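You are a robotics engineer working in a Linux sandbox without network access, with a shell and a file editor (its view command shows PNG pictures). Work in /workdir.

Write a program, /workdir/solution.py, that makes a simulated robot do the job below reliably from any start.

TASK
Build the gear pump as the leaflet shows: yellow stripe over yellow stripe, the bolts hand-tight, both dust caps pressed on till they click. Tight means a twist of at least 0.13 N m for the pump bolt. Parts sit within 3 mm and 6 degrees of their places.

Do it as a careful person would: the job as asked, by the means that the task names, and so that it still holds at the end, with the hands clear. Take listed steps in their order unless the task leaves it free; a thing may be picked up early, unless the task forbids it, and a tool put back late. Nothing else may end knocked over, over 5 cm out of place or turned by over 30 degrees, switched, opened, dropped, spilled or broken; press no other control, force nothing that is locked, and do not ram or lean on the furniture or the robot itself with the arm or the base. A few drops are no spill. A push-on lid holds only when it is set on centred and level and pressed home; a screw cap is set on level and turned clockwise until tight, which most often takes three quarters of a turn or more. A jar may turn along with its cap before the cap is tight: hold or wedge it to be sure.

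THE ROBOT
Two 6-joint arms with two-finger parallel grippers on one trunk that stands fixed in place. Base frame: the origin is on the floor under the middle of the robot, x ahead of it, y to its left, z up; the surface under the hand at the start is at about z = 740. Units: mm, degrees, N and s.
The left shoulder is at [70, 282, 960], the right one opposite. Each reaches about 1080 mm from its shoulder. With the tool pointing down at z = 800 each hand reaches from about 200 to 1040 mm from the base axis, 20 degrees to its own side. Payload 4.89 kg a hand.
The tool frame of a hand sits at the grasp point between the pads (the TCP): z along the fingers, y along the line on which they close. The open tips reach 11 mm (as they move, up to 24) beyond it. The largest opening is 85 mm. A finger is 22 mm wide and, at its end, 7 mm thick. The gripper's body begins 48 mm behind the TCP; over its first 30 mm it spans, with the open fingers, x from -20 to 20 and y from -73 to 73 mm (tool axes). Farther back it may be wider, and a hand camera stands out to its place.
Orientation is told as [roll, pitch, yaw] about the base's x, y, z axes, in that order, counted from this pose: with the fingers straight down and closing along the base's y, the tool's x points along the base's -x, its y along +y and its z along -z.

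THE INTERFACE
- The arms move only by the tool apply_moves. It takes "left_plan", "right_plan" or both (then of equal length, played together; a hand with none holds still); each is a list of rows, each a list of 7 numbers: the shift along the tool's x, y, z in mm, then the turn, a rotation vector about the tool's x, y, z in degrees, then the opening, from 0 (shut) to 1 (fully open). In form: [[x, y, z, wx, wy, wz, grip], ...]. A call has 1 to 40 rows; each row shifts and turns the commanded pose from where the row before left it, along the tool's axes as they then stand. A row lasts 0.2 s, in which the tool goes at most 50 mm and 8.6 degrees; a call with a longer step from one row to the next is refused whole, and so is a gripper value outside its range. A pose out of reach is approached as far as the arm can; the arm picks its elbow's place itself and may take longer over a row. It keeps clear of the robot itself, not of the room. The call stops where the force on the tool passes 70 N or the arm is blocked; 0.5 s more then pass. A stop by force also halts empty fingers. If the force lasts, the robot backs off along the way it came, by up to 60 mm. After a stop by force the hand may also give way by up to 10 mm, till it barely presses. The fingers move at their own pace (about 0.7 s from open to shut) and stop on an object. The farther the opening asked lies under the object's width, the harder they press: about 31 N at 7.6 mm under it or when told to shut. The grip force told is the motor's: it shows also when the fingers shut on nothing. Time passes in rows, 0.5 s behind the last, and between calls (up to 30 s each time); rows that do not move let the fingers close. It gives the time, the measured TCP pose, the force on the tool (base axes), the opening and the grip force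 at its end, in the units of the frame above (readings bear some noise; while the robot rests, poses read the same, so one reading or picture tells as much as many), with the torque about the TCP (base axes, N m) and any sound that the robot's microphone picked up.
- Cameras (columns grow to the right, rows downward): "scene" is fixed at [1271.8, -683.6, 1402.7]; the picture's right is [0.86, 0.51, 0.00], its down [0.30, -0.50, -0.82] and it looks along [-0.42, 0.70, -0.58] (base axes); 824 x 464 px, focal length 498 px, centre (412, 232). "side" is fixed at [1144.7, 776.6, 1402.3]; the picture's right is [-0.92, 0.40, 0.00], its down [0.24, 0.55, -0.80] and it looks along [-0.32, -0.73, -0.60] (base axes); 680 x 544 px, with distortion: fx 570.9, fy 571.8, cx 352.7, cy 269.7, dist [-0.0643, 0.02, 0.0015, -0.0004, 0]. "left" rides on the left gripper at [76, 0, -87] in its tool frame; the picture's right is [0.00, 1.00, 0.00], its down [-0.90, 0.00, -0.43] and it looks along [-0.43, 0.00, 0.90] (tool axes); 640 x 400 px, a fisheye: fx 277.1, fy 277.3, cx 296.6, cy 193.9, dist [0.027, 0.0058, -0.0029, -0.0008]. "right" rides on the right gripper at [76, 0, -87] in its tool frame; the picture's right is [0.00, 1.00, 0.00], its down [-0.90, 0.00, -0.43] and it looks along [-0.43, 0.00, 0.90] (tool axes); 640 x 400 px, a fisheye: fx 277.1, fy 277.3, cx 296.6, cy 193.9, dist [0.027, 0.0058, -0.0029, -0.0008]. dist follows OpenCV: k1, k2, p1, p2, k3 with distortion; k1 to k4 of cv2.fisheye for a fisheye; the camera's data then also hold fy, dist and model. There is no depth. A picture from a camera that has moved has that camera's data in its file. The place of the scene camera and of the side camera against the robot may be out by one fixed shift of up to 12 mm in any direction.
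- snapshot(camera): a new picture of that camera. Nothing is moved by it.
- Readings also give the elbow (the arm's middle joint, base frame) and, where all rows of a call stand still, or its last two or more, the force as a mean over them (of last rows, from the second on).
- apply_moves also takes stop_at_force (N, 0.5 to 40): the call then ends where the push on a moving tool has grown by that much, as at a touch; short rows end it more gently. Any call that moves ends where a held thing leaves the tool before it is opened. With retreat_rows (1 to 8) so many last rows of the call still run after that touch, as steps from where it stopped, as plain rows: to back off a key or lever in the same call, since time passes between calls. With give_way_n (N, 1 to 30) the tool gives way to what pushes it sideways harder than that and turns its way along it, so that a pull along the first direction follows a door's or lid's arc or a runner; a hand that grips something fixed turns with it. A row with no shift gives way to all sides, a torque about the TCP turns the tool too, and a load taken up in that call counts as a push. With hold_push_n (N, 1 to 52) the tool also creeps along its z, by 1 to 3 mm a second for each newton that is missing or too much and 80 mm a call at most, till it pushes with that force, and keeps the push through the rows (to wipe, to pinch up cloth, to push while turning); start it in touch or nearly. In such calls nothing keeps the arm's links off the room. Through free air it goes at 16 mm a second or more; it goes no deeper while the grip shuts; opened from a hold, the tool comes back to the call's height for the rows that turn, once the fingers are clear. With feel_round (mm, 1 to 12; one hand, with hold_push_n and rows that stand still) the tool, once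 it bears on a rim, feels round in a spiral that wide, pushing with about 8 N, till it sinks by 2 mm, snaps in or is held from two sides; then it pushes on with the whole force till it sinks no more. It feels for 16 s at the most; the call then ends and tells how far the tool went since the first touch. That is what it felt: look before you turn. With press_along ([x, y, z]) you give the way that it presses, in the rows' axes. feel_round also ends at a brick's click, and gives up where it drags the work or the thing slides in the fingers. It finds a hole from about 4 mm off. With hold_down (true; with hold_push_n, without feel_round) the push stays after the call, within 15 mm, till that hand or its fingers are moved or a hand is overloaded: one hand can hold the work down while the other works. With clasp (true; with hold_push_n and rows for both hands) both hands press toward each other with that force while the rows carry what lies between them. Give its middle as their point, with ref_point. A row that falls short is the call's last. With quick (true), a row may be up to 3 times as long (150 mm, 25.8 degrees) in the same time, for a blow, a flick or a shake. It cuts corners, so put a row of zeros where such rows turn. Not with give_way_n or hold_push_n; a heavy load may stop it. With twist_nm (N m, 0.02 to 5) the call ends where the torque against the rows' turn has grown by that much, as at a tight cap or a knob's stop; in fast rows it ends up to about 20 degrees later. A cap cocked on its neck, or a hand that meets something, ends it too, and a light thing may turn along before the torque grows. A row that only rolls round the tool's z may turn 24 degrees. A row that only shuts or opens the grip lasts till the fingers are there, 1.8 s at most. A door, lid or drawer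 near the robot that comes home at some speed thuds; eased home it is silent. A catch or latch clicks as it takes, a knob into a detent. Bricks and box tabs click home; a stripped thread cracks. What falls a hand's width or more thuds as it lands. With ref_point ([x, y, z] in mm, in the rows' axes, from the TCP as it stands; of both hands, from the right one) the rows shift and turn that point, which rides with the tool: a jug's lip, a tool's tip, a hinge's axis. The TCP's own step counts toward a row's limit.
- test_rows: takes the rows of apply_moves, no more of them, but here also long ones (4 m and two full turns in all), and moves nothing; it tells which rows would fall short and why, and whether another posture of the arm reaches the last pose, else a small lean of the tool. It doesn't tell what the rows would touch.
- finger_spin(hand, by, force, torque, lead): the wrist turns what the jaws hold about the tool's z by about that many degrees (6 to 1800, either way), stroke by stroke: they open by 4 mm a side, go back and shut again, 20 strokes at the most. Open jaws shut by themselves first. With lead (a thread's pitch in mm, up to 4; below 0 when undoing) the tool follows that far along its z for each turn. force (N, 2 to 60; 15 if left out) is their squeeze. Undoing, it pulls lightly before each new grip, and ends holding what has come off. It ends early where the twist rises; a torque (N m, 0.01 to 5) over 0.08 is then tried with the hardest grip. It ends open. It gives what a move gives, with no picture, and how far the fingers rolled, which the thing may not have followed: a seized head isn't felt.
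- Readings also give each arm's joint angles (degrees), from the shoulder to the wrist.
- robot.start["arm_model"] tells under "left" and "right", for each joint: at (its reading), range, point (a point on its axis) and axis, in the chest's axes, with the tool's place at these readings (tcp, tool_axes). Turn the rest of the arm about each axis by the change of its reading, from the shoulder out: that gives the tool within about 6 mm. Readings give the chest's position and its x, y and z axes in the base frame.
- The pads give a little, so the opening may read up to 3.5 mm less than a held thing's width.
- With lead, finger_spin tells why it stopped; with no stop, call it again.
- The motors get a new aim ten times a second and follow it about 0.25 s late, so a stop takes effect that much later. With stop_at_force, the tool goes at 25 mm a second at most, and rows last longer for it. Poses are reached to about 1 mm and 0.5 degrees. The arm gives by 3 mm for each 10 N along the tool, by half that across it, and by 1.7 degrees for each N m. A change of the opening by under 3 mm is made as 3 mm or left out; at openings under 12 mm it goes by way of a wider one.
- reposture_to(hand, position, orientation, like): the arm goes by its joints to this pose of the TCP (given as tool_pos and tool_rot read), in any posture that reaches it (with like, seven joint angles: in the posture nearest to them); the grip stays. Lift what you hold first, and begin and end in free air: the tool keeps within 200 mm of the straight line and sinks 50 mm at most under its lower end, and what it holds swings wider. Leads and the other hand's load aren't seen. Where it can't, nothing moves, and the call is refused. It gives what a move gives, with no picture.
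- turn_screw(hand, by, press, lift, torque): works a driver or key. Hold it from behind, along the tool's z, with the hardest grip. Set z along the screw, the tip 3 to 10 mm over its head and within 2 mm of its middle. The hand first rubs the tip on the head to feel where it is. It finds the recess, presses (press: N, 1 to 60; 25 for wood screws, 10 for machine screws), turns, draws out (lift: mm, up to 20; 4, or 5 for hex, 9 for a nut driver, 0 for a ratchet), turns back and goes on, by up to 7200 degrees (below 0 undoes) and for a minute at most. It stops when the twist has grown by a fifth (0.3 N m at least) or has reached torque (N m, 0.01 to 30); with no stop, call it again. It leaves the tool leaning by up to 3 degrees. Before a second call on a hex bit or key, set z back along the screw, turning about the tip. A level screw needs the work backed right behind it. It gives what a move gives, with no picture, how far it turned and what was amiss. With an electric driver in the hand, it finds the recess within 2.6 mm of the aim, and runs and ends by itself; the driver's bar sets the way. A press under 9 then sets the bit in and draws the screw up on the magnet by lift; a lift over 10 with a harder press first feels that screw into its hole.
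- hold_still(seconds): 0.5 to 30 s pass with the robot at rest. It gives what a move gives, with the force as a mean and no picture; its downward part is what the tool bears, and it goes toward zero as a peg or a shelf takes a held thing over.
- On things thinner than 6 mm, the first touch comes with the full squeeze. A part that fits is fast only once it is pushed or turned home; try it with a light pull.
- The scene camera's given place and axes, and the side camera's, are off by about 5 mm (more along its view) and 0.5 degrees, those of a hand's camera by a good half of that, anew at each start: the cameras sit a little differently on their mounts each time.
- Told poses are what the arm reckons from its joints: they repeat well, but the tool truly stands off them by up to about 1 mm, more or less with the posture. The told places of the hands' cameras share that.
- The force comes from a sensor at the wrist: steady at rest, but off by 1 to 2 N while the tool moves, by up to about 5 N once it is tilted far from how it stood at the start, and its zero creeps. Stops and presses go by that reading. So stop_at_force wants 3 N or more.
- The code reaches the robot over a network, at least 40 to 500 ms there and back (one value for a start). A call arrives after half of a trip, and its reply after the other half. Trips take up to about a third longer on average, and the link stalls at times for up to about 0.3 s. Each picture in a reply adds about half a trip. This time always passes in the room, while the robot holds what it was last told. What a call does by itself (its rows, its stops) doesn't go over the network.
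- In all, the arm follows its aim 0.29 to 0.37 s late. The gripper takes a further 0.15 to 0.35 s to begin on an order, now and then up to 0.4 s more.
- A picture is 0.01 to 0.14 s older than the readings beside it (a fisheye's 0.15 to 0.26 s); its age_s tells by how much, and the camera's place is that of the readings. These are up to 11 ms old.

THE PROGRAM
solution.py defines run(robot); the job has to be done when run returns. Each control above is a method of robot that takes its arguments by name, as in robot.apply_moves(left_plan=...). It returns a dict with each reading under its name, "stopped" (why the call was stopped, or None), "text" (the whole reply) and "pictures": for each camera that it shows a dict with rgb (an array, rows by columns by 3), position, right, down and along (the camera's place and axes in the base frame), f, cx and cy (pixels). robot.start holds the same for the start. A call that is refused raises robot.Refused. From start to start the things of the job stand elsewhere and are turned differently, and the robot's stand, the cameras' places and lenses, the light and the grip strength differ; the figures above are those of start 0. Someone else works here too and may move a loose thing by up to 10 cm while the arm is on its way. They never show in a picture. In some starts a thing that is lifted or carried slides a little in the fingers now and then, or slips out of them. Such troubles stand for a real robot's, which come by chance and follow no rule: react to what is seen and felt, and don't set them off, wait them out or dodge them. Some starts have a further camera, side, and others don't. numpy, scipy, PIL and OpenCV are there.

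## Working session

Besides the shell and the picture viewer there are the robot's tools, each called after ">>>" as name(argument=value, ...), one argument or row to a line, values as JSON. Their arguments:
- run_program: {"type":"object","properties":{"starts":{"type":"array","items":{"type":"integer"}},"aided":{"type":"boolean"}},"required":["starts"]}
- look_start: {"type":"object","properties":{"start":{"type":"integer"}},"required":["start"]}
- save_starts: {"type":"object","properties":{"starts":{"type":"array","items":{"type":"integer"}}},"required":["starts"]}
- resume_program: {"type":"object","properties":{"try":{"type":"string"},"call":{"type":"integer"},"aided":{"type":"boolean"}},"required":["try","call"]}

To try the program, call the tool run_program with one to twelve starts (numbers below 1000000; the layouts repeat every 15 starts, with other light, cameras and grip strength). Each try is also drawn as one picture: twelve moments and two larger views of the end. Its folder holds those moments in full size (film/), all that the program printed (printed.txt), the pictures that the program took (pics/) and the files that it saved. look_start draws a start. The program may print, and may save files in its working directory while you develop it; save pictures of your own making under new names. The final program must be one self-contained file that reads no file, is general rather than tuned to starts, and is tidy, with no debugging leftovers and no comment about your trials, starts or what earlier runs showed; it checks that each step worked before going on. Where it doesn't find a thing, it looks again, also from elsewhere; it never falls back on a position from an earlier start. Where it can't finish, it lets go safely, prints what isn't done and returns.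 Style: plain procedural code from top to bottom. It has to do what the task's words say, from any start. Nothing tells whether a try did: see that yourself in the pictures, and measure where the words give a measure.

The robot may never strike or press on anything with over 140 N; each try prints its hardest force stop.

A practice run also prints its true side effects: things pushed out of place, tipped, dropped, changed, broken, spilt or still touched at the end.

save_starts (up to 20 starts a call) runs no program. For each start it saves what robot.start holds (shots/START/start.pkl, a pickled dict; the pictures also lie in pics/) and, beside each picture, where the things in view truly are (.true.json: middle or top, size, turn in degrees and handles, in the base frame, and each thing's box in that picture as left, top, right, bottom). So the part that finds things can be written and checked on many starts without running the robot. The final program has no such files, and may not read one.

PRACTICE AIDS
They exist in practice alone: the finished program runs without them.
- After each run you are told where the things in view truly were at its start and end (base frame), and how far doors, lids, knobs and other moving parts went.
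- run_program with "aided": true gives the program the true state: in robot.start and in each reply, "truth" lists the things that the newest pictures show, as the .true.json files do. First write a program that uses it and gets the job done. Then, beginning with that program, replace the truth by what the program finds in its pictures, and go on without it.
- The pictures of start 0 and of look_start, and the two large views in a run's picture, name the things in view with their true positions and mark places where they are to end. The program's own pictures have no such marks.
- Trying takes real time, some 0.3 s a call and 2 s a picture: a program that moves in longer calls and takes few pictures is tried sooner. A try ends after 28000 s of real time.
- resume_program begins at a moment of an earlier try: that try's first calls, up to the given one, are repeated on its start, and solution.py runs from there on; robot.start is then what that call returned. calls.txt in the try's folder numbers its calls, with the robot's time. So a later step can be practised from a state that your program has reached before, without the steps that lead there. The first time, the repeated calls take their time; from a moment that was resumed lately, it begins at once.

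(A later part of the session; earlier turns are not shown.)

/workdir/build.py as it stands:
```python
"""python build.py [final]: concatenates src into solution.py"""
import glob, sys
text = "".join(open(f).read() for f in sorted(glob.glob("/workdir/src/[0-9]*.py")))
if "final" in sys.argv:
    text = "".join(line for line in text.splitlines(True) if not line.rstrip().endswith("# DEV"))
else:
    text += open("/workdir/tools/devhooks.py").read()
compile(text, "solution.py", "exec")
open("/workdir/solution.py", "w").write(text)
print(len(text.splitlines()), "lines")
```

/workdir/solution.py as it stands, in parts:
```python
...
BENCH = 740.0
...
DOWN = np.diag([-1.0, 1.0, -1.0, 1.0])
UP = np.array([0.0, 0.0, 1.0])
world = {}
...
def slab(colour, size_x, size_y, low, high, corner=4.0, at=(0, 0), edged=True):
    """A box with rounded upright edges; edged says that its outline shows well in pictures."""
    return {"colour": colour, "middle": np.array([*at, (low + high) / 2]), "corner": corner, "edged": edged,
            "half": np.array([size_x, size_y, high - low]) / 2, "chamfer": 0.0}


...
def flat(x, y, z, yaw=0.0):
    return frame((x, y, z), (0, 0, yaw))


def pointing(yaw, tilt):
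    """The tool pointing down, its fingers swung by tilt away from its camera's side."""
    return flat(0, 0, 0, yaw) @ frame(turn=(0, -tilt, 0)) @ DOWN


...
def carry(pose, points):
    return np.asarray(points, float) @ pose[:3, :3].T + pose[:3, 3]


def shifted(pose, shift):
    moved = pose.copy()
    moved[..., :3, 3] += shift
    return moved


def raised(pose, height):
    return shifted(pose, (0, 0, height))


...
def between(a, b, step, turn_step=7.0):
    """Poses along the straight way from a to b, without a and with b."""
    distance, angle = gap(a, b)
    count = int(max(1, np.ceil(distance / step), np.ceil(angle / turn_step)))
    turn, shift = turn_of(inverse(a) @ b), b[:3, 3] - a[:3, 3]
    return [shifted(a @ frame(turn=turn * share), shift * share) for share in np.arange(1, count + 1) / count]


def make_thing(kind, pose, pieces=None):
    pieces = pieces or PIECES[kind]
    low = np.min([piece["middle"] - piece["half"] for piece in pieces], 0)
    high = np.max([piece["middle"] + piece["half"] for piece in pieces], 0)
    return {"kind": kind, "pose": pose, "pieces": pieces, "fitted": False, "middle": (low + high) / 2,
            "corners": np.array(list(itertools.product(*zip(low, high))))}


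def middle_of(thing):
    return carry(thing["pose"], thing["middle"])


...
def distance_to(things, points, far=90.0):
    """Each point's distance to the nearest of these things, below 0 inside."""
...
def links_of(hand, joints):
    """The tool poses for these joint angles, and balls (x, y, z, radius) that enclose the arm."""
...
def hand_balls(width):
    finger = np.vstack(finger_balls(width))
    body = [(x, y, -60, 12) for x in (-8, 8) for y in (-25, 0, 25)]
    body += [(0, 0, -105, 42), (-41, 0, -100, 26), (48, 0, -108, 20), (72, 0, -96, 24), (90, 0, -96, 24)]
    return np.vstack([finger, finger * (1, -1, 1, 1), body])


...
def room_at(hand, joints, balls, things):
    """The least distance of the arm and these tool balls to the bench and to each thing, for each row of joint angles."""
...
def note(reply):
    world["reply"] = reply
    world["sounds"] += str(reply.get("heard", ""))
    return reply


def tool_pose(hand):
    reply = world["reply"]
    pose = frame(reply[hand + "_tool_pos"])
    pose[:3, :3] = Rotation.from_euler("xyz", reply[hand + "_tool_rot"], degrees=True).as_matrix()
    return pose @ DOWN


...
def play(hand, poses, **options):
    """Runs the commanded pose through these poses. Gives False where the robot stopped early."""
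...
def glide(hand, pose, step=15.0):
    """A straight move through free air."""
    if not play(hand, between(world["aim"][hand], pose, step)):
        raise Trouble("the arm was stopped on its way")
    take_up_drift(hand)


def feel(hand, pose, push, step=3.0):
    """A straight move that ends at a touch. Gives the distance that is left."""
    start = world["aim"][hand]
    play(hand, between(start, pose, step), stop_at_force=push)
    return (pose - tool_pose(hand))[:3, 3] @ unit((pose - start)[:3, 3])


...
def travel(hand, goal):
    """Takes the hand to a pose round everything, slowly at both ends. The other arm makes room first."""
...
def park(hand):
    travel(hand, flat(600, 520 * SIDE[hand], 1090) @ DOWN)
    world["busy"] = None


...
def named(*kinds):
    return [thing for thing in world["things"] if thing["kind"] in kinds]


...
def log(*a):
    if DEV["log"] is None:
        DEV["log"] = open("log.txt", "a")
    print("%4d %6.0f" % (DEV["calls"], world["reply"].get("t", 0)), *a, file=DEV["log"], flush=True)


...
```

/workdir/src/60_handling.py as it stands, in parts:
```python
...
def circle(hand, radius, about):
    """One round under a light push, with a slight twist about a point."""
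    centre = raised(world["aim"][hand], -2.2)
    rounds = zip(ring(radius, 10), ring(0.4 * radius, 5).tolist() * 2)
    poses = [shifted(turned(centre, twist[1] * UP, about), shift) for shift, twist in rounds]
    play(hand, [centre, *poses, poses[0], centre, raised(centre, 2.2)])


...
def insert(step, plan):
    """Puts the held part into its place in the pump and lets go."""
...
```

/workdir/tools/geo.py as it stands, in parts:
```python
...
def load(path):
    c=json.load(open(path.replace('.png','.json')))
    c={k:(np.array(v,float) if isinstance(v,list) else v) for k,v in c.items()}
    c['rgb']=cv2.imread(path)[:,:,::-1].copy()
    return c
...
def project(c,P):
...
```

View /workdir/view/a.png

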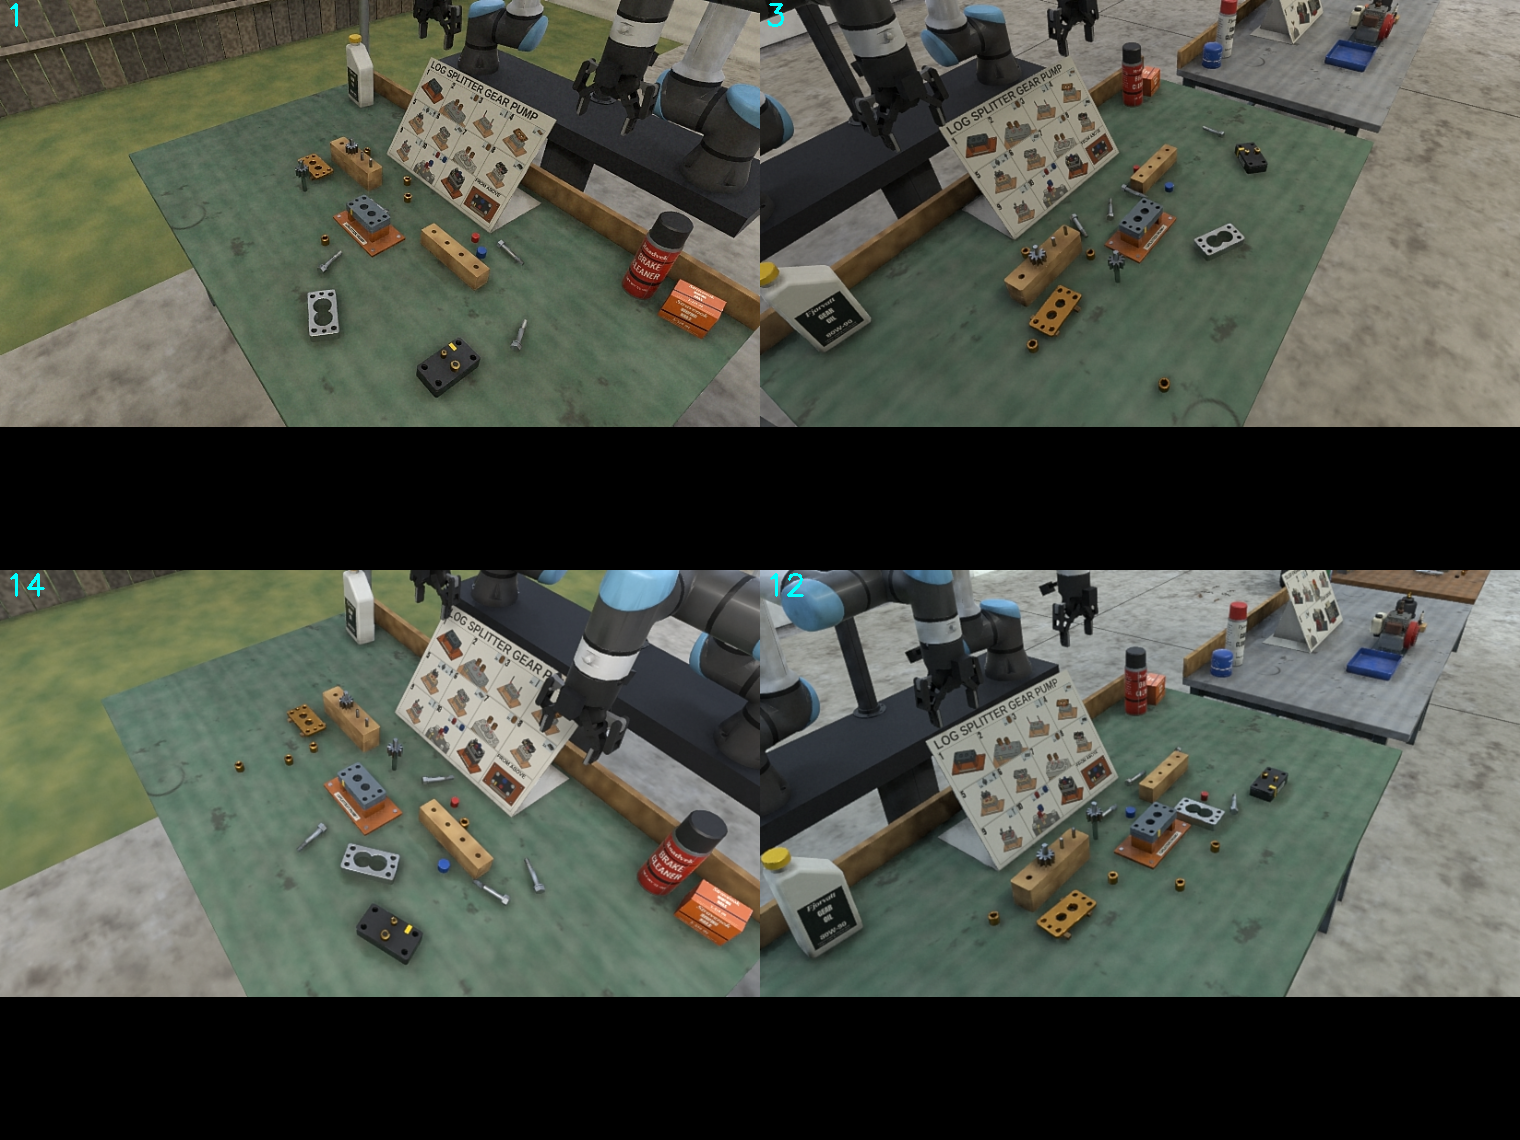

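```bash
cd /workdir; sed -n 1,60p tools/geo.py; ls data/survey3/pics shots/3/pics
```

```text
import numpy as np, cv2, json, pickle
from scipy.spatial.transform import Rotation as Rot
def load(path):
    c=json.load(open(path.replace('.png','.json')))
    c={k:(np.array(v,float) if isinstance(v,list) else v) for k,v in c.items()}
    c['rgb']=cv2.imread(path)[:,:,::-1].copy()
    return c
def axes(c): return np.array([c['right'],c['down'],c['along']])
def project(c,P):
    P=np.asarray(P,float); q=(P-c['position'])@axes(c).T
    f,fy=c['f'],c.get('fy',c['f']); m=c.get('model')
    if m=='fisheye':
        r=np.hypot(q[...,0],q[...,1])+1e-12; th=np.arctan2(r,q[...,2]); k=c['dist']; t2=th*th
        d=th*(1+t2*(k[0]+t2*(k[1]+t2*(k[2]+t2*k[3]))))/r
        x,y=q[...,0]*d,q[...,1]*d
    else:
        x,y=q[...,0]/q[...,2],q[...,1]/q[...,2]
        if m=='radial':
            k1,k2,p1,p2,k3=c['dist']; r2=x*x+y*y; s=1+r2*(k1+r2*(k2+r2*k3))
            x,y=x*s+2*p1*x*y+p2*(r2+2*x*x), y*s+p1*(r2+2*y*y)+2*p2*x*y
    return np.stack([c['cx']+f*x,c['cy']+fy*y],-1)
def ray(c,uv):
    uv=np.asarray(uv,float); x=(uv[...,0]-c['cx'])/c['f']; y=(uv[...,1]-c['cy'])/c.get('fy',c['f']); m=c.get('model')
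    if m=='fisheye':
        d=np.hypot(x,y)+1e-12; th=d.copy(); k=c['dist']
        for _ in range(12):
            t2=th*th; th=d/(1+t2*(k[0]+t2*(k[1]+t2*(k[2]+t2*k[3]))))
        q=np.stack([x/d*np.sin(th),y/d*np.sin(th),np.cos(th)],-1)
    else:
        if m=='radial':
            k1,k2,p1,p2,k3=c['dist']; x0,y0=x,y
            for _ in range(12):
                r2=x*x+y*y; s=1+r2*(k1+r2*(k2+r2*k3))
                x,y=(x0-2*p1*x*y-p2*(r2+2*x*x))/s,(y0-p1*(r2+2*y*y)-2*p2*x*y)/s
        q=np.stack([x,y,np.ones_like(x)],-1); q/=np.linalg.norm(q,axis=-1,keepdims=True)
    return q@axes(c)
def onplane(c,uv,z):
    d=ray(c,uv); return c['position']+d*((z-c['position'][2])/d[...,2])[...,None]
def tri(obs):
    A=np.zeros((3,3));b=np.zeros(3)
    for c,uv in obs:
        d=ray(c,uv); M=np.eye(3)-np.outer(d,d); A+=M; b+=M@c['position']
    return np.linalg.solve(A,b)
def ortho(c,x0,x1,y0,y1,z,res):
    xs=np.arange(x0,x1,res); ys=np.arange(y0,y1,res)
    X,Y=np.meshgrid(xs,ys,indexing='ij'); uv=project(c,np.stack([X,Y,np.full_like(X,z)],-1)).astype(np.float32)
    return cv2.remap(c['rgb'],uv[...,0],uv[...,1],cv2.INTER_CUBIC)
def corr(c,x):
    A=axes(c); c=dict(c); c['position']=c['position']+x[:3]@A
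    A2=Rot.from_rotvec(np.radians(x[3:6])).as_matrix().T@A
    c['right'],c['down'],c['along']=A2; return c
def oview(c,cx,cy,z,yaw=0,hx=40,hy=65,res=.25,grid=10):
    a,b=np.meshgrid(np.arange(-hx,hx,res),np.arange(-hy,hy,res),indexing='ij'); t=np.radians(yaw)
    uv=project(c,np.stack([cx+a*np.cos(t)-b*np.sin(t),cy+a*np.sin(t)+b*np.cos(t),z+0*a],-1)).astype(np.float32)
    im=cv2.remap(c['rgb'],uv[...,0],uv[...,1],cv2.INTER_CUBIC)[:,:,::-1].copy()
    if grid:
        for i in range(-200,201,grid):
            for j in range(-200,201,grid):
                cv2.circle(im,(int(round((j+hy)/res)),int(round((i+hx)/res))),2 if i==j==0 else 1,(255,0,255),-1)
    return im
data/survey3/pics:
000_left.json
000_left.png
000_right.json
000_right.png
000_scene.json
000_scene.png
000_side.json
000_side.png
003_left.json
003_left.png
004_right.json
004_right.png
007_left.json
007_left.png
008_right.json
008_right.png
010_left.json
010_left.png
011_right.json
011_right.png
014_left.json
014_left.png
015_right.json
015_right.png
017_left.json
017_left.png
018_right.json
018_right.png
021_left.json
021_left.png
022_right.json
022_right.png
025_left.json
025_left.png
026_right.json
026_right.png

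shots/3/pics:
000_left.json
000_left.png
000_left.true.json
000_right.json
000_right.png
000_right.true.json
000_scene.json
000_scene.png
000_scene.true.json
000_side.json
000_side.png
000_side.true.json
```

```bash
cd /workdir; cat > tools/t17.py <<'E'
import sys; sys.path.insert(0,'/workdir/tools')
import geo, numpy as np, cv2
ims=[]
for f in ['data/survey3/pics/004_right.png','data/survey3/pics/008_right.png','shots/3/pics/000_scene.png','shots/3/pics/000_side.png']:
    c=geo.load(f); im=c['rgb'][:,:,::-1].copy()
    box=np.array([(x,y,z) for x in (460,520) for y in (-520,-400) for z in (740,940)],float)
    uv=geo.project(c,box); ctr=uv.mean(0); h=(uv.max(0)-uv.min(0)).max()/2+15; s=330/h
    M=np.array([[s,0,-(ctr[0]-h)*s],[0,s,-(ctr[1]-h)*s]]); im=cv2.warpAffine(im,M,(660,660),flags=cv2.INTER_CUBIC)
    for i in range(8):
        for j in range(i):
            if (box[i]!=box[j]).sum()==1:
                P=geo.project(c,np.linspace(box[i],box[j],11))@M[:,:2].T+M[:,2]
                for q in P: cv2.circle(im,tuple(q.round().astype(int)),2,(255,0,255),-1)
    ims.append(im); print(c['position'])
cv2.imwrite('view/a.png',np.vstack([np.hstack(ims[:2]),np.hstack(ims[2:])]))
E
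python tools/t17.py
```

```text
[ 563.6 -430.1 1146.8]
[ 584.  -139.7 1146.8]
[1262.6 -516.9 1517.2]
[1359.2  638.5 1632.4]
```

View /workdir/view/a.png

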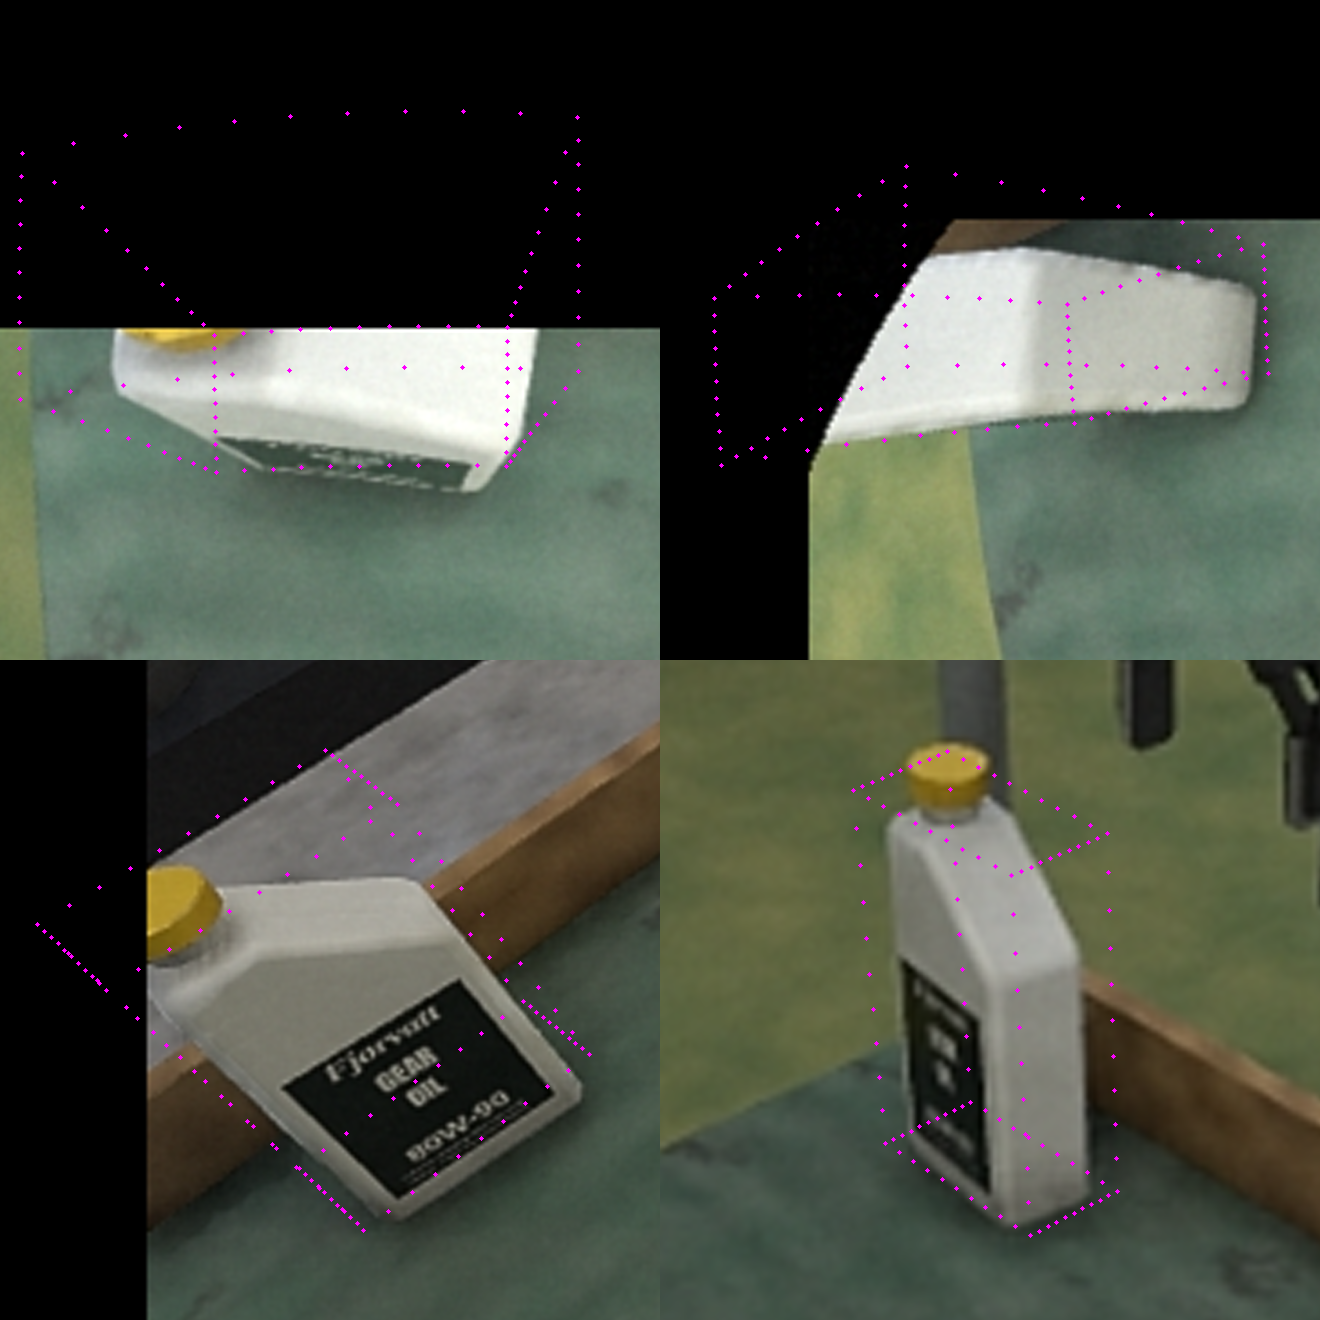

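```bash
cd /workdir; cat > tools/x_probe.py <<'E'


def build():
    world["things"] = [make_thing("unknown", flat(950, 0, BENCH), [slab(None, 500, 1600, 0, 110)])]
    hand = "left"
    world["busy"] = hand
    for name, J in (("link up", [-10, 40, 110, 240, 90, 0]), ("link 70", [-10, 40, 110, 222, 90, 0]), ("link level", [-12, 40, 110, 160, 18.5, 0])):
        T, B = links_of(hand, np.array([J], float))
        T = T[0]
        wrist = B[0, 30]
        T = shifted(T, (590 - wrist[0], 520 - wrist[1], 830 - wrist[2]))
        r = world["robot"].reposture_to(hand=hand, position=raised(T, 80)[:3, 3].tolist(), orientation=Rotation.from_matrix((T @ DOWN)[:3, :3]).as_euler("xyz", degrees=True).tolist())
        note(r); world["aim"][hand] = tool_pose(hand)
        glide(hand, T)
        for k in range(40):
            ok = play(hand, [raised(world["aim"][hand], -1.5)], stop_at_force=8)
            j = np.array(world["reply"][hand + "_joint angles"])[[0, 1, 3, 4, 5, 6]]
            P, B = links_of(hand, j[None])
            low = B[0, :, 2] - B[0, :, 3] - 740
            log(name, "wrist z %.1f" % (B[0, 30, 2] - 740), "tool z err %.1f" % (tool_pose(hand) - world["aim"][hand])[2, 3], "model-tool", (P[0] - tool_pose(hand))[:3, 3], j, world["reply"]["stopped"], [k for k in world["reply"] if "leant" in k])
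            if not ok or (tool_pose(hand) - world["aim"][hand])[2, 3] > 4:
                break
        play(hand, between(world["aim"][hand], raised(world["aim"][hand], 100), 15))
    world["busy"] = None
E
python build.py; cat tools/x_probe.py >> solution.py; echo '{}' > dev.json
```

```text
1847 lines
```

>>> run_program(
  starts=[5],
)

```text
start 5: the program ran to its end; ended at 3 s after 2 calls; force stops 0; side effects: none; picture: runs/019_start5/film.png
truly, at the start (base frame, mm): bronze bushing middle [707.0, 183.0, 750.0], turned -150.0 degrees; bronze bushing middle [719.0, 229.0, 750.0], turned 76.0 degrees; bronze bushing middle [1045.0, 178.0, 750.0], turned 108.0 degrees; bronze bushing middle [888.0, 295.0, 750.0], turned 32.0 degrees; dowel pin middle [950.0, 281.0, 799.0], turned -90.0 degrees; dowel pin middle [950.0, 241.0, 799.0], turned -90.0 degrees; drive gear middle [762.0, 292.0, 790.0], turned -165.0 degrees; idler gear middle [950.0, 331.0, 813.0], turned -90.0 degrees; wear plate middle [862.0, 390.0, 753.0], turned -90.0 degrees; gear housing middle [827.0, -92.0, 751.0], turned 36.0 degrees; pump cover middle [1119.0, -302.0, 761.0], turned -157.0 degrees; blue dust cap middle [664.0, -92.0, 749.0], turned -21.0 degrees; red dust cap middle [848.0, -196.0, 749.0], turned -21.0 degrees; pump bolt middle [841.0, 196.0, 752.0], turned 142.0 degrees; pump bolt middle [924.0, 165.0, 747.0], turned 49.0 degrees; pump bolt middle [706.0, -5.0, 748.0], turned 59.0 degrees
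truly, at the end (base frame, mm): bronze bushing middle [707.0, 183.0, 750.0], turned -150.0 degrees; bronze bushing middle [719.0, 229.0, 750.0], turned 76.0 degrees; bronze bushing middle [1045.0, 178.0, 750.0], turned 108.0 degrees; bronze bushing middle [888.0, 295.0, 750.0], turned 32.0 degrees; dowel pin middle [950.0, 281.0, 799.0], turned -90.0 degrees; dowel pin middle [950.0, 241.0, 799.0], turned -90.0 degrees; drive gear middle [762.0, 292.0, 790.0], turned -165.0 degrees; idler gear middle [950.0, 331.0, 813.0], turned -90.0 degrees; wear plate middle [862.0, 390.0, 753.0], turned -90.0 degrees; gear housing middle [827.0, -92.0, 751.0], turned 36.0 degrees; pump cover middle [1119.0, -302.0, 761.0], turned -157.0 degrees; blue dust cap middle [664.0, -92.0, 749.0], turned -21.0 degrees; red dust cap middle [848.0, -196.0, 749.0], turned -21.0 degrees; pump bolt middle [841.0, 196.0, 752.0], turned 142.0 degrees; pump bolt middle [924.0, 165.0, 747.0], turned 49.0 degrees; pump bolt middle [706.0, -5.0, 748.0], turned 59.0 degrees
Stopped: it found no way there; nothing moved
Not done: bushing, bushing, dowel, dowel, wear plate, idler gear, drive gear, housing, bushing, bushing, cover, bolt, bolt, bolt, bolt, red cap, blue cap
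```

```bash
cd /workdir; python - <<'E'
p='/workdir/tools/x_probe.py'; s=open(p).read()
a=s.index('        r = world["robot"].reposture_to'); b=s.index('        glide(hand, T)')
s=s[:a]+'        travel(hand, raised(T, 80))\n'+s[b:]
s=s.replace("[-10, 40, 110, 240, 90, 0]","[10, 40, 110, 236, 90, 0]").replace("[-10, 40, 110, 222, 90, 0]","[10, 40, 110, 222, 90, 0]").replace("[-12, 40, 110, 160, 18.5, 0]","[5, 40, 110, 160, 19.5, 90]")
s=s.replace("flat(950, 0, BENCH), [slab(None, 500, 1600, 0, 110)]","flat(1150, 0, BENCH), [slab(None, 200, 1600, 0, 110)]").replace("520 - wrist[1]","560 - wrist[1]").replace("560 - wrist[1]","600 - wrist[1]")
open(p,'w').write(s)
E
python build.py; cat tools/x_probe.py >> solution.py
```

```text
1847 lines
```

>>> run_program(
  starts=[5],
  aided=true,
)

```text
start 5: the program ran to its end; ended at 68 s after 53 calls; force stops 0; side effects: none; picture: runs/020_start5/film.png
truly, at the start (base frame, mm): bronze bushing middle [707.0, 183.0, 750.0], turned -150.0 degrees; bronze bushing middle [719.0, 229.0, 750.0], turned 76.0 degrees; bronze bushing middle [1045.0, 178.0, 750.0], turned 108.0 degrees; bronze bushing middle [888.0, 295.0, 750.0], turned 32.0 degrees; dowel pin middle [950.0, 281.0, 799.0], turned -90.0 degrees; dowel pin middle [950.0, 241.0, 799.0], turned -90.0 degrees; drive gear middle [762.0, 292.0, 790.0], turned -165.0 degrees; idler gear middle [950.0, 331.0, 813.0], turned -90.0 degrees; wear plate middle [862.0, 390.0, 753.0], turned -90.0 degrees; gear housing middle [827.0, -92.0, 751.0], turned 36.0 degrees; pump cover middle [1119.0, -302.0, 761.0], turned -157.0 degrees; blue dust cap middle [664.0, -92.0, 749.0], turned -21.0 degrees; red dust cap middle [848.0, -196.0, 749.0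], turned -21.0 degrees; pump bolt middle [841.0, 196.0, 752.0], turned 142.0 degrees; pump bolt middle [924.0, 165.0, 747.0], turned 49.0 degrees; pump bolt middle [706.0, -5.0, 748.0], turned 59.0 degrees
truly, at the end (base frame, mm): bronze bushing middle [707.0, 183.0, 750.0], turned -150.0 degrees; bronze bushing middle [718.0, 230.0, 750.0], turned 77.0 degrees; bronze bushing middle [1045.0, 178.0, 750.0], turned 108.0 degrees; bronze bushing middle [888.0, 295.0, 750.0], turned 32.0 degrees; dowel pin middle [950.0, 281.0, 799.0], turned -90.0 degrees; dowel pin middle [950.0, 241.0, 799.0], turned -90.0 degrees; drive gear middle [795.0, 346.0, 758.0], turned 65.0 degrees; idler gear middle [950.0, 331.0, 813.0], turned -90.0 degrees; wear plate middle [862.0, 390.0, 753.0], turned -90.0 degrees; gear housing middle [827.0, -92.0, 751.0], turned 36.0 degrees; pump cover middle [1119.0, -302.0, 761.0], turned -157.0 degrees; blue dust cap middle [664.0, -92.0, 749.0], turned -21.0 degrees; red dust cap middle [848.0, -196.0, 749.0], turned -21.0 degrees; pump bolt middle [841.0, 196.0, 752.0], turned 142.0 degrees; pump bolt middle [924.0, 165.0, 747.0], turned 49.0 degrees; pump bolt middle [706.0, -5.0, 748.0], turned 59.0 degrees
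Not done: bushing, bushing, dowel, dowel, wear plate, idler gear, drive gear, housing, bushing, bushing, cover, bolt, bolt, bolt, bolt, red cap, blue cap
```

```bash
cd /workdir; grep -B2 -A1 -E "blocked|leant|force on" runs/020_start5/log.txt | cut -c1-250; tail -4 runs/020_start5/log.txt | cut -c1-200
```

```text
  15     19 link up wrist z 71.5 tool z err 0.4 model-tool [0.03 0.54 0.7 ] [-21.   58.6 102.1 246.1  59.   -2.5] None []
  16     20 link up wrist z 69.7 tool z err 0.7 model-tool [-0.12  0.41 -0.19] [-21.   58.8 102.1 246.2  59.   -2.5] None []
  17     21 link up wrist z 68.2 tool z err 0.9 model-tool [-0.01  0.55 -0.39] [-21.   59.  102.  246.3  59.   -2.5] None ['the left forearm leant on something, up to 9 N']
  18     22 link up wrist z 68.5 tool z err 2.8 model-tool [0.42 0.78 0.19] [-21.   59.  101.9 246.4  59.   -2.5] None ['the left forearm leant on something, up to 21 N']
  19     23 link up wrist z 67.8 tool z err 4.9 model-tool [ 0.97  0.65 -0.66] [-21.   59.1 101.8 246.5  58.9  -2.5] None ['the left forearm leant on something, up to 39 N']
  23     30 link 70 wrist z 90.2 tool z err 0.3 model-tool [0.2  0.03 0.64] [-19.6  56.  103.6 229.4  62.1  -9.7] None []
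--
  36     43 link 70 wrist z 71.0 tool z err 0.8 model-tool [ 0.14 -0.06  0.38] [-19.6  58.5 102.7 231.   62.1  -9.7] None []
  37     44 link 70 wrist z 68.9 tool z err 0.7 model-tool [-0.03  0.72 -0.21] [-19.6  58.8 102.5 231.1  62.2  -9.7] None []
  38     45 link 70 wrist z 68.2 tool z err 2.1 model-tool [ 0.29  0.94 -0.34] [-19.6  58.9 102.4 231.2  62.2  -9.7] None ['the left forearm leant on something, up to 12 N']
  39     46 link 70 wrist z 67.6 tool z err 4.3 model-tool [ 0.62  0.85 -1.26] [-19.6  59.  102.3 231.3  62.2  -9.7] None ['the left forearm leant on something, up to 30 N']
  43     57 link level wrist z 172.7 tool z err -5.2 model-tool [-0.19  0.03 -0.05] [-16.7  48.4  98.8 105.2  26.2  34.5] None []
  50     64 link level wrist z 169.7 tool z err 1.4 model-tool [ 0.62  0.36 -0.45] [-16.5  48.4  99.6 109.3  26.8  37.3] None []
  51     65 link level wrist z 169.7 tool z err 2.6 model-tool [ 0.72  0.06 -0.15] [-16.5  48.4  99.6 109.3  26.8  37.5] None []
  52     66 link level wrist z 169.7 tool z err 4.1 model-tool [ 0.69  0.25 -0.42] [-16.5  48.4  99.6 109.4  26.9  37.6] None []
  53     68 END 17 left; pics 0 cpu 1
```

```bash
cd /workdir; cat > tools/x_probe.py <<'E'


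def build():
    saved = pickle.load(open("/workdir/runs/017_start0/w00.pkl", "rb"))[0]
    world["things"] = saved["things"]
    leaf = named("leaflet")
    hand = "left"
    world["busy"] = hand
    for name, J, things in (("table far", [-8, 92, 16, 249, 90, 0], None), ("elbow end", [4, 80, 12, 170, 90, 0], leaf), ("elbow end 2", [8, 72, 12, 170, 90, 0], leaf), ("elbow mid", [16, 70, 12, 170, 90, 0], leaf),
                            ("forearm", [33, 60, 45, 190, 90, 0], leaf), ("forearm2", [36, 40, 85, 200, 90, 0], leaf)):
        J = np.array(J, float)
        down = np.array([0, 1, 0, 1, 0, 0.])
        def room(J):
            r = room_at(hand, J[None], hand_balls(85), world["things"])[:, 0]
            return r.min(), (["bench"] + [t["kind"] for t in world["things"]])[r.argmin()]
        J = J - 12 * down
        while room(J)[0] > 25 and J[1] < 107:
            J = J + 0.2 * down
        log(name, J, room(J))
        try:
            travel(hand, links_of(hand, J[None])[0][0])
        except Trouble as e:
            log("skip", e)
            continue
        J0 = J.copy()
        for k in range(45):
            J = J + 0.2 * down
            ok = play(hand, [links_of(hand, J[None])[0][0]], stop_at_force=8)
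            j = np.array(world["reply"][hand + "_joint angles"])[[0, 1, 3, 4, 5, 6]]
            P, B = links_of(hand, j[None])
            d = (distance_to(things, B[0, :, :3], 200) if things else B[0, :, 2] - 740)
            i = np.argmin(d - B[0, :, 3])
            leant = [k for k in world["reply"] if "leant" in k]
            log(name, "room %.1f %s" % room(j), "ball", i, "centre dist %.1f" % d[i], "wrist z %.1f" % (B[0, 30, 2] - 740), "tool z err %.1f" % (tool_pose(hand) - world["aim"][hand])[2, 3], j, world["reply"]["stopped"], leant)
            if not ok or leant or (d - B[0, :, 3]).min() < -22:
                break
        play(hand, between(world["aim"][hand], links_of(hand, J0[None])[0][0], 15))
    world["busy"] = None
E
python build.py; cat tools/x_probe.py >> solution.py; grep -E "map (leaf|clut)" runs/017_start0/log.txt
```

```text
1847 lines
  98    180   map leaflet foot [542.  20. 743.] 90 0.53
  98    180   map leaflet [552.62  21.08 877.  ] 91 0.00
  98    180   map clutter [ 494. -589.  865.] 90 0.00
  98    180   map clutter [500. 572. 865.] 90 0.00
```

>>> run_program(
  starts=[0],
  aided=true,
)

```text
start 0: the program ran to its end; ended at 101 s after 74 calls; force stops 1, the hardest at 91 N; side effects: none; picture: runs/021_start0/film.png
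truly, at the start (base frame, mm): bronze bushing middle [739.0, -76.0, 750.0], turned -115.0 degrees; bronze bushing middle [863.0, -404.0, 750.0], turned 4.0 degrees; bronze bushing middle [977.0, -185.0, 750.0], turned 53.0 degrees; bronze bushing middle [686.0, -258.0, 750.0], turned 57.0 degrees; dowel pin middle [750.0, -181.0, 799.0], turned 90.0 degrees; dowel pin middle [750.0, -141.0, 799.0], turned 90.0 degrees; drive gear middle [740.0, 52.0, 790.0], turned 132.0 degrees; idler gear middle [750.0, -231.0, 813.0], turned 90.0 degrees; wear plate middle [841.0, -288.0, 753.0], turned 89.0 degrees; gear housing middle [950.0, 172.0, 751.0], turned 123.0 degrees; pump cover middle [940.0, 342.0, 761.0], turned 95.0 degrees; blue dust cap middle [628.0, 307.0, 749.0], turned -109.0 degrees; red dust cap middle [758.0, -11.0, 749.0], turned -148.0 degrees; pump bolt middle [680.0, 207.0, 747.0], turned -177.0 degrees; pump bolt middle [852.0, 314.0, 747.0], turned -1.0 degrees; pump bolt middle [971.0, 54.0, 747.0], turned -9.0 degrees
truly, at the end (base frame, mm): bronze bushing middle [739.0, -76.0, 750.0], turned -115.0 degrees; bronze bushing middle [863.0, -404.0, 750.0], turned 4.0 degrees; bronze bushing middle [977.0, -185.0, 750.0], turned 53.0 degrees; bronze bushing middle [686.0, -258.0, 750.0], turned 57.0 degrees; dowel pin middle [750.0, -181.0, 799.0], turned 90.0 degrees; dowel pin middle [750.0, -141.0, 799.0], turned 90.0 degrees; drive gear middle [740.0, 52.0, 790.0], turned 132.0 degrees; idler gear middle [750.0, -231.0, 813.0], turned 90.0 degrees; wear plate middle [841.0, -288.0, 753.0], turned 89.0 degrees; gear housing middle [950.0, 172.0, 751.0], turned 123.0 degrees; pump cover middle [940.0, 342.0, 761.0], turned 95.0 degrees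; blue dust cap middle [628.0, 307.0, 749.0], turned -109.0 degrees; red dust cap middle [758.0, -11.0, 749.0], turned -148.0 degrees; pump bolt middle [680.0, 207.0, 747.0], turned -177.0 degrees; pump bolt middle [852.0, 314.0, 747.0], turned -1.0 degrees; pump bolt middle [971.0, 54.0, 747.0], turned -9.0 degrees
Not done: bushing, bushing, dowel, dowel, wear plate, idler gear, drive gear, housing, bushing, bushing, cover, bolt, bolt, bolt, bolt, red cap, blue cap
```

```bash
cd /workdir; python - <<'E'
L=[l.rstrip() for l in open('/workdir/runs/021_start0/log.txt')]
import re
for i,l in enumerate(L):
    if 'room' not in l or i+1==len(L) or 'room' not in L[i+1] or (i+2<len(L) and 'room' not in L[i+2]): print(re.sub(' +',' ',l)[:230])
E
```

```text
 0 0 table far [ -8. 80. 16. 237. 90. 0.] (np.float64(-13.792205980884624), 'clutter')
 20 28 table far room -39.8 clutter ball 37 centre dist 195.2 wrist z 200.0 tool z err 0.7 [ -8. 83.6 16.3 240.9 89.9 0. ] None []
 21 29 table far room -40.5 clutter ball 37 centre dist 193.7 wrist z 198.6 tool z err 2.3 [ -8. 83.7 16.3 241.1 89.9 0. ] None ['the left forearm leant on something, up to 17 N']
 22 31 elbow end [ 4. 72.4 12. 162.4 90. 0. ] (np.float64(24.76603421190225), 'leaflet')
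 26 38 elbow end room 21.9 leaflet ball 16 centre dist 79.0 wrist z 377.1 tool z err -0.2 [ 4. 72.8 12.6 163.5 90.1 0.1] None []
 27 39 elbow end room 18.2 leaflet ball 16 centre dist 76.0 wrist z 375.6 tool z err 0.8 [ 4. 73.3 11.8 163.3 90.1 0.2] None ['the left upper arm leant on something, up to 9 N']
 28 40 elbow end 2 [ 8. 72.8 12. 170.8 90. 0. ] (np.float64(24.407340278405385), 'leaflet')
 34 48 elbow end 2 room 17.9 leaflet ball 16 centre dist 75.0 wrist z 368.0 tool z err -0.2 [ 8.1 73.7 12.1 171.7 90.1 -0.1] None []
 35 50 elbow end 2 room 15.6 leaflet ball 16 centre dist 73.0 wrist z 365.2 tool z err 0.9 [ 8. 74. 11.9 171.7 90.1 -0.1] None ['the left upper arm leant on something, up to 7 N']
 36 51 elbow mid [ 16. 73.8 12. 173.8 90. 0. ] (np.float64(23.666037809647563), 'leaflet')
 45 63 elbow mid room 15.3 leaflet ball 13 centre dist 73.0 wrist z 345.7 tool z err 0.2 [ 16. 75. 12.7 175.6 89.9 0.1] None []
 46 64 elbow mid room 9.8 leaflet ball 13 centre dist 67.0 wrist z 342.0 tool z err -0.3 [ 16. 75.8 11.6 175.1 89.9 0.1] None ['the left upper arm leant on something, up to 9 N']
 47 66 forearm [ 33. 66.8 45. 196.8 90. 0. ] (np.float64(24.718308706736508), 'leaflet')
 71 95 forearm room -8.2 leaflet ball 21 centre dist 33.0 wrist z 181.9 tool z err 0.9 [ 32.9 71.4 44.9 201.2 89.7 0. ] None []
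 72 96 forearm room -9.9 leaflet ball 21 centre dist 32.0 wrist z 179.2 tool z err 1.2 [ 32.9 71.6 44.9 201.4 89.7 0. ] None ['the left forearm leant on something, up to 8 N']
 73 98 forearm2 [ 36. 37.8 85. 197.8 90. 0. ] (np.float64(23.754928460490135), 'leaflet')
 74 98 !! apply_moves stopped: stopped in row 7 (left hand): the force on the tool passed its limit at 91 N (the readings are from after the stop) (hand on the other arm); the commanded pose is now the measured one heard: None
 74 100 skip the arm was stopped on its way
 74 100 END 17 left; pics 0 cpu 1
```

```bash
cd /workdir; grep -E "  map " runs/017_start7/log.txt | cut -c14-80; cat > tools/x_probe.py <<'E'


def probe(hand, name, J, things, start_room=25):
    J = np.array(J, float)
    down = np.array([0, 1, 0, 1, 0, 0.])
    def room(J):
        r = room_at(hand, J[None], hand_balls(0), world["things"])[:, 0]
        return r.min(), (["bench"] + [t["kind"] for t in world["things"]])[r.argmin()]
    while room(J)[0] > start_room and J[1] < 107:
        J = J + 0.2 * down
    try:
        travel(hand, links_of(hand, J[None])[0][0])
    except Trouble as e:
        log("skip", name, J, room(J), e)
        return
    J0 = J.copy()
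    for k in range(60):
        J = J + (0.22 if things else 0.14) * down
        ok = play(hand, [links_of(hand, J[None])[0][0]], stop_at_force=8)
        j = np.array(world["reply"][hand + "_joint angles"])[[0, 1, 3, 4, 5, 6]]
        leant = [k for k in world["reply"] if "leant" in k]
        if not ok or leant or room(j)[0] < -25:
            break
    P, B = links_of(hand, j[None])
    d = (distance_to(things, B[0, :, :3], 200.0) if things else B[0, :, 2] - 740)
    log("RES", name, hand, "room %.1f %s" % room(j), "dists", d[10:19] if things else "", "wrist z %.1f" % (B[0, 30, 2] - 740), "fore %.0f link %.0f" % (j[1] + j[2], j[3] - j[1] - j[2]), j.tolist(), world["reply"]["stopped"], leant)
    play(hand, between(world["aim"][hand], links_of(hand, J0[None])[0][0], 15))


def build():
    typeA = max(t["centre"][0] for t in world["robot"].start["truth"] if "idler" in t["name"]) < 800 if 0 else None
    run = "017_start7" if abs(tool_pose("left")[0, 3] - 610.4) > 1.5 else "017_start5"
    saved = pickle.load(open("/workdir/runs/%s/w00.pkl" % run, "rb"))[0]
    world["things"] = saved["things"]
    leaf = named("leaflet")
    world["grip"] = {"left": 0, "right": 0}
    park("left"), park("right")
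    if run == "017_start5":
        for fore, link in ((108, 140), (120, 130), (120, 100), (135, 115), (135, 85), (150, 100), (160, 90)):
            lift = {108: 85, 120: 72, 135: 60, 150: 50, 160: 43}[fore]
            probe("left", "table", [-14, lift, fore - lift - 10, fore + link - 10, 90, 0], None, 8)
        return
    hand = "right"
    for y in (-190, 0):
        top = carry(leaf[0]["pose"], (y, 152.5, 0))
        travel(hand, shifted(pointing(90, 0), top + 45 * UP))
        feel(hand, raised(world["aim"][hand], -50), 3, 1)
        log("leaf top model", top, "touched", tool_pose(hand)[:3, 3] - 24 * UP)
        glide(hand, raised(world["aim"][hand], 30))
    for heading, elbow in ((-9, 14), (-3, 14), (4, 14), (12, 14), (20, 12), (27, 12), (20, 40), (10, 50)):
        probe(hand, "elbow", [heading, 62, elbow, 140 + elbow, 90, 0], leaf)
    for c in named("clutter"):
        m = middle_of(c)
        if m[1] < 0:
            for dy in (52, 35, 15, -5, -25):
                travel(hand, shifted(pointing(0, 0), (m[0] + 5, m[1] + dy, 1040)))
                feel(hand, raised(world["aim"][hand], -150), 3, 3)
                log("bottle", m, c["pieces"][0]["half"], "touched", tool_pose(hand)[:3, 3] - 24 * UP)
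                glide(hand, shifted(pointing(0, 0), (m[0] + 5, m[1] + dy, 1040)))
E
python build.py; cat tools/x_probe.py >> solution.py
```

```text
 map leaflet foot [ 530. -124.  743.] 90 0.49
 map leaflet [ 540.61 -121.89  877.  ] 91 0.00
 map base [860.02 -99.83 770.58] 90 0.58
 map low rack [770.51 105.34 762.5 ] 90 0.66
 map tall rack [ 750.36 -314.76  770.  ] 90 0.64
 map wear plate [ 838.83 -389.16  753.  ] 86 0.72
 map housing [981.93   2.2  751.  ] 139 0.66
 map cover [903.56 193.29 761.  ] -59 0.40
 map plate stand [ 838.83 -389.16  744.25] 86 0.00
 map clutter [ 497. -688.  865.] 90 0.00
 map clutter [500. 461. 865.] 90 0.00
 map idler gear [ 750.86 -330.76  813.  ] 0 0.47
 map dowel [ 749.36 -281.26  799.  ] 0 0.30
 map dowel [ 750.86 -240.76  799.  ] 0 0.28
 map red cap [689.09 150.12 749.  ] 0 0.57
 map blue cap [925.49 100.95 749.  ] 0 0.53
 map bushing [ 752.8  -165.24  750.  ] 0 0.40
 map bushing [ 659.14 -215.27  750.  ] 0 0.37
 map bushing [ 691.6  -161.38  750.  ] 0 0.35
 map bushing [ 863.03 -233.64  750.  ] 0 0.33
 map bolt [783.38 -60.55 747.78] -124 0.56
 map bolt [ 938.22 -267.93  747.78] 107 0.53
 map bolt [689.34 -65.78 747.78] 171 0.53
 map bolt [853.82  23.07 747.78] 169 0.49
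 map drive gear [ 916.95 -183.38  790.  ] 0 0.41
1847 lines
```

>>> run_program(
  starts=[5,7],
  aided=true,
)

```text
start 5: the program ran to its end; ended at 126 s after 102 calls; force stops 0; side effects: none; picture: runs/022_start5/film.png
truly, at the start (base frame, mm): bronze bushing middle [707.0, 183.0, 750.0], turned -150.0 degrees; bronze bushing middle [719.0, 229.0, 750.0], turned 76.0 degrees; bronze bushing middle [1045.0, 178.0, 750.0], turned 108.0 degrees; bronze bushing middle [888.0, 295.0, 750.0], turned 32.0 degrees; dowel pin middle [950.0, 281.0, 799.0], turned -90.0 degrees; dowel pin middle [950.0, 241.0, 799.0], turned -90.0 degrees; drive gear middle [762.0, 292.0, 790.0], turned -165.0 degrees; idler gear middle [950.0, 331.0, 813.0], turned -90.0 degrees; wear plate middle [862.0, 390.0, 753.0], turned -90.0 degrees; gear housing middle [827.0, -92.0, 751.0], turned 36.0 degrees; pump cover middle [1119.0, -302.0, 761.0], turned -157.0 degrees; blue dust cap middle [664.0, -92.0, 749.0], turned -21.0 degrees; red dust cap middle [848.0, -196.0, 749.0], turned -21.0 degrees; pump bolt middle [841.0, 196.0, 752.0], turned 142.0 degrees; pump bolt middle [924.0, 165.0, 747.0], turned 49.0 degrees; pump bolt middle [706.0, -5.0, 748.0], turned 59.0 degrees
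truly, at the end (base frame, mm): bronze bushing middle [707.0, 183.0, 750.0], turned -150.0 degrees; bronze bushing middle [719.0, 229.0, 750.0], turned 76.0 degrees; bronze bushing middle [1045.0, 178.0, 750.0], turned 108.0 degrees; bronze bushing middle [888.0, 295.0, 750.0], turned 32.0 degrees; dowel pin middle [950.0, 281.0, 799.0], turned -90.0 degrees; dowel pin middle [950.0, 241.0, 799.0], turned -90.0 degrees; drive gear middle [762.0, 292.0, 790.0], turned -165.0 degrees; idler gear middle [950.0, 331.0, 813.0], turned -90.0 degrees; wear plate middle [863.0, 389.0, 753.0], turned -89.0 degrees; gear housing middle [827.0, -92.0, 751.0], turned 36.0 degrees; pump cover middle [1119.0, -302.0, 761.0], turned -157.0 degrees; blue dust cap middle [664.0, -92.0, 749.0], turned -21.0 degrees; red dust cap middle [848.0, -196.0, 749.0], turned -21.0 degrees; pump bolt middle [841.0, 196.0, 752.0], turned 142.0 degrees; pump bolt middle [924.0, 165.0, 747.0], turned 49.0 degrees; pump bolt middle [706.0, -5.0, 748.0], turned 59.0 degrees
Not done: bushing, bushing, dowel, dowel, wear plate, idler gear, drive gear, housing, bushing, bushing, cover, bolt, bolt, bolt, bolt, red cap, blue cap

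start 7: the program ran to its end; ended at 169 s after 95 calls; force stops 0; side effects: none; picture: runs/022_start7/film.png
truly, at the start (base frame, mm): bronze bushing middle [658.0, -216.0, 750.0], turned -32.0 degrees; bronze bushing middle [752.0, -165.0, 750.0], turned -18.0 degrees; bronze bushing middle [691.0, -162.0, 750.0], turned 4.0 degrees; bronze bushing middle [863.0, -234.0, 750.0], turned 175.0 degrees; dowel pin middle [750.0, -281.0, 799.0], turned 90.0 degrees; dowel pin middle [750.0, -241.0, 799.0], turned 90.0 degrees; drive gear middle [917.0, -184.0, 790.0], turned 29.0 degrees; idler gear middle [750.0, -331.0, 813.0], turned 90.0 degrees; wear plate middle [838.0, -389.0, 753.0], turned 86.0 degrees; gear housing middle [981.0, 1.0, 751.0], turned 139.0 degrees; pump cover middle [903.0, 193.0, 761.0], turned -59.0 degrees; blue dust cap middle [925.0, 100.0, 749.0], turned -111.0 degrees; red dust cap middle [688.0, 150.0, 749.0], turned -18.0 degrees; pump bolt middle [938.0, -268.0, 747.0], turned -5.0 degrees; pump bolt middle [782.0, -60.0, 747.0], turned 124.0 degrees; pump bolt middle [689.0, -66.0, 747.0], turned 57.0 degrees
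truly, at the end (base frame, mm): bronze bushing middle [658.0, -216.0, 750.0], turned -32.0 degrees; bronze bushing middle [752.0, -165.0, 750.0], turned -18.0 degrees; bronze bushing middle [691.0, -162.0, 750.0], turned 4.0 degrees; bronze bushing middle [863.0, -234.0, 750.0], turned 175.0 degrees; dowel pin middle [750.0, -281.0, 799.0], turned 90.0 degrees; dowel pin middle [750.0, -241.0, 799.0], turned 90.0 degrees; drive gear middle [917.0, -184.0, 790.0], turned 29.0 degrees; idler gear middle [749.0, -331.0, 813.0], turned 89.0 degrees; wear plate middle [838.0, -389.0, 753.0], turned 86.0 degrees; gear housing middle [981.0, 1.0, 751.0], turned 139.0 degrees; pump cover middle [903.0, 193.0, 761.0], turned -59.0 degrees; blue dust cap middle [925.0, 100.0, 749.0], turned -111.0 degrees; red dust cap middle [688.0, 150.0, 749.0], turned -18.0 degrees; pump bolt middle [938.0, -268.0, 747.0], turned -5.0 degrees; pump bolt middle [782.0, -60.0, 747.0], turned 124.0 degrees; pump bolt middle [689.0, -66.0, 747.0], turned 57.0 degrees
Not done: bushing, bushing, dowel, dowel, wear plate, idler gear, drive gear, housing, bushing, bushing, cover, bolt, bolt, bolt, bolt, red cap, blue cap
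```

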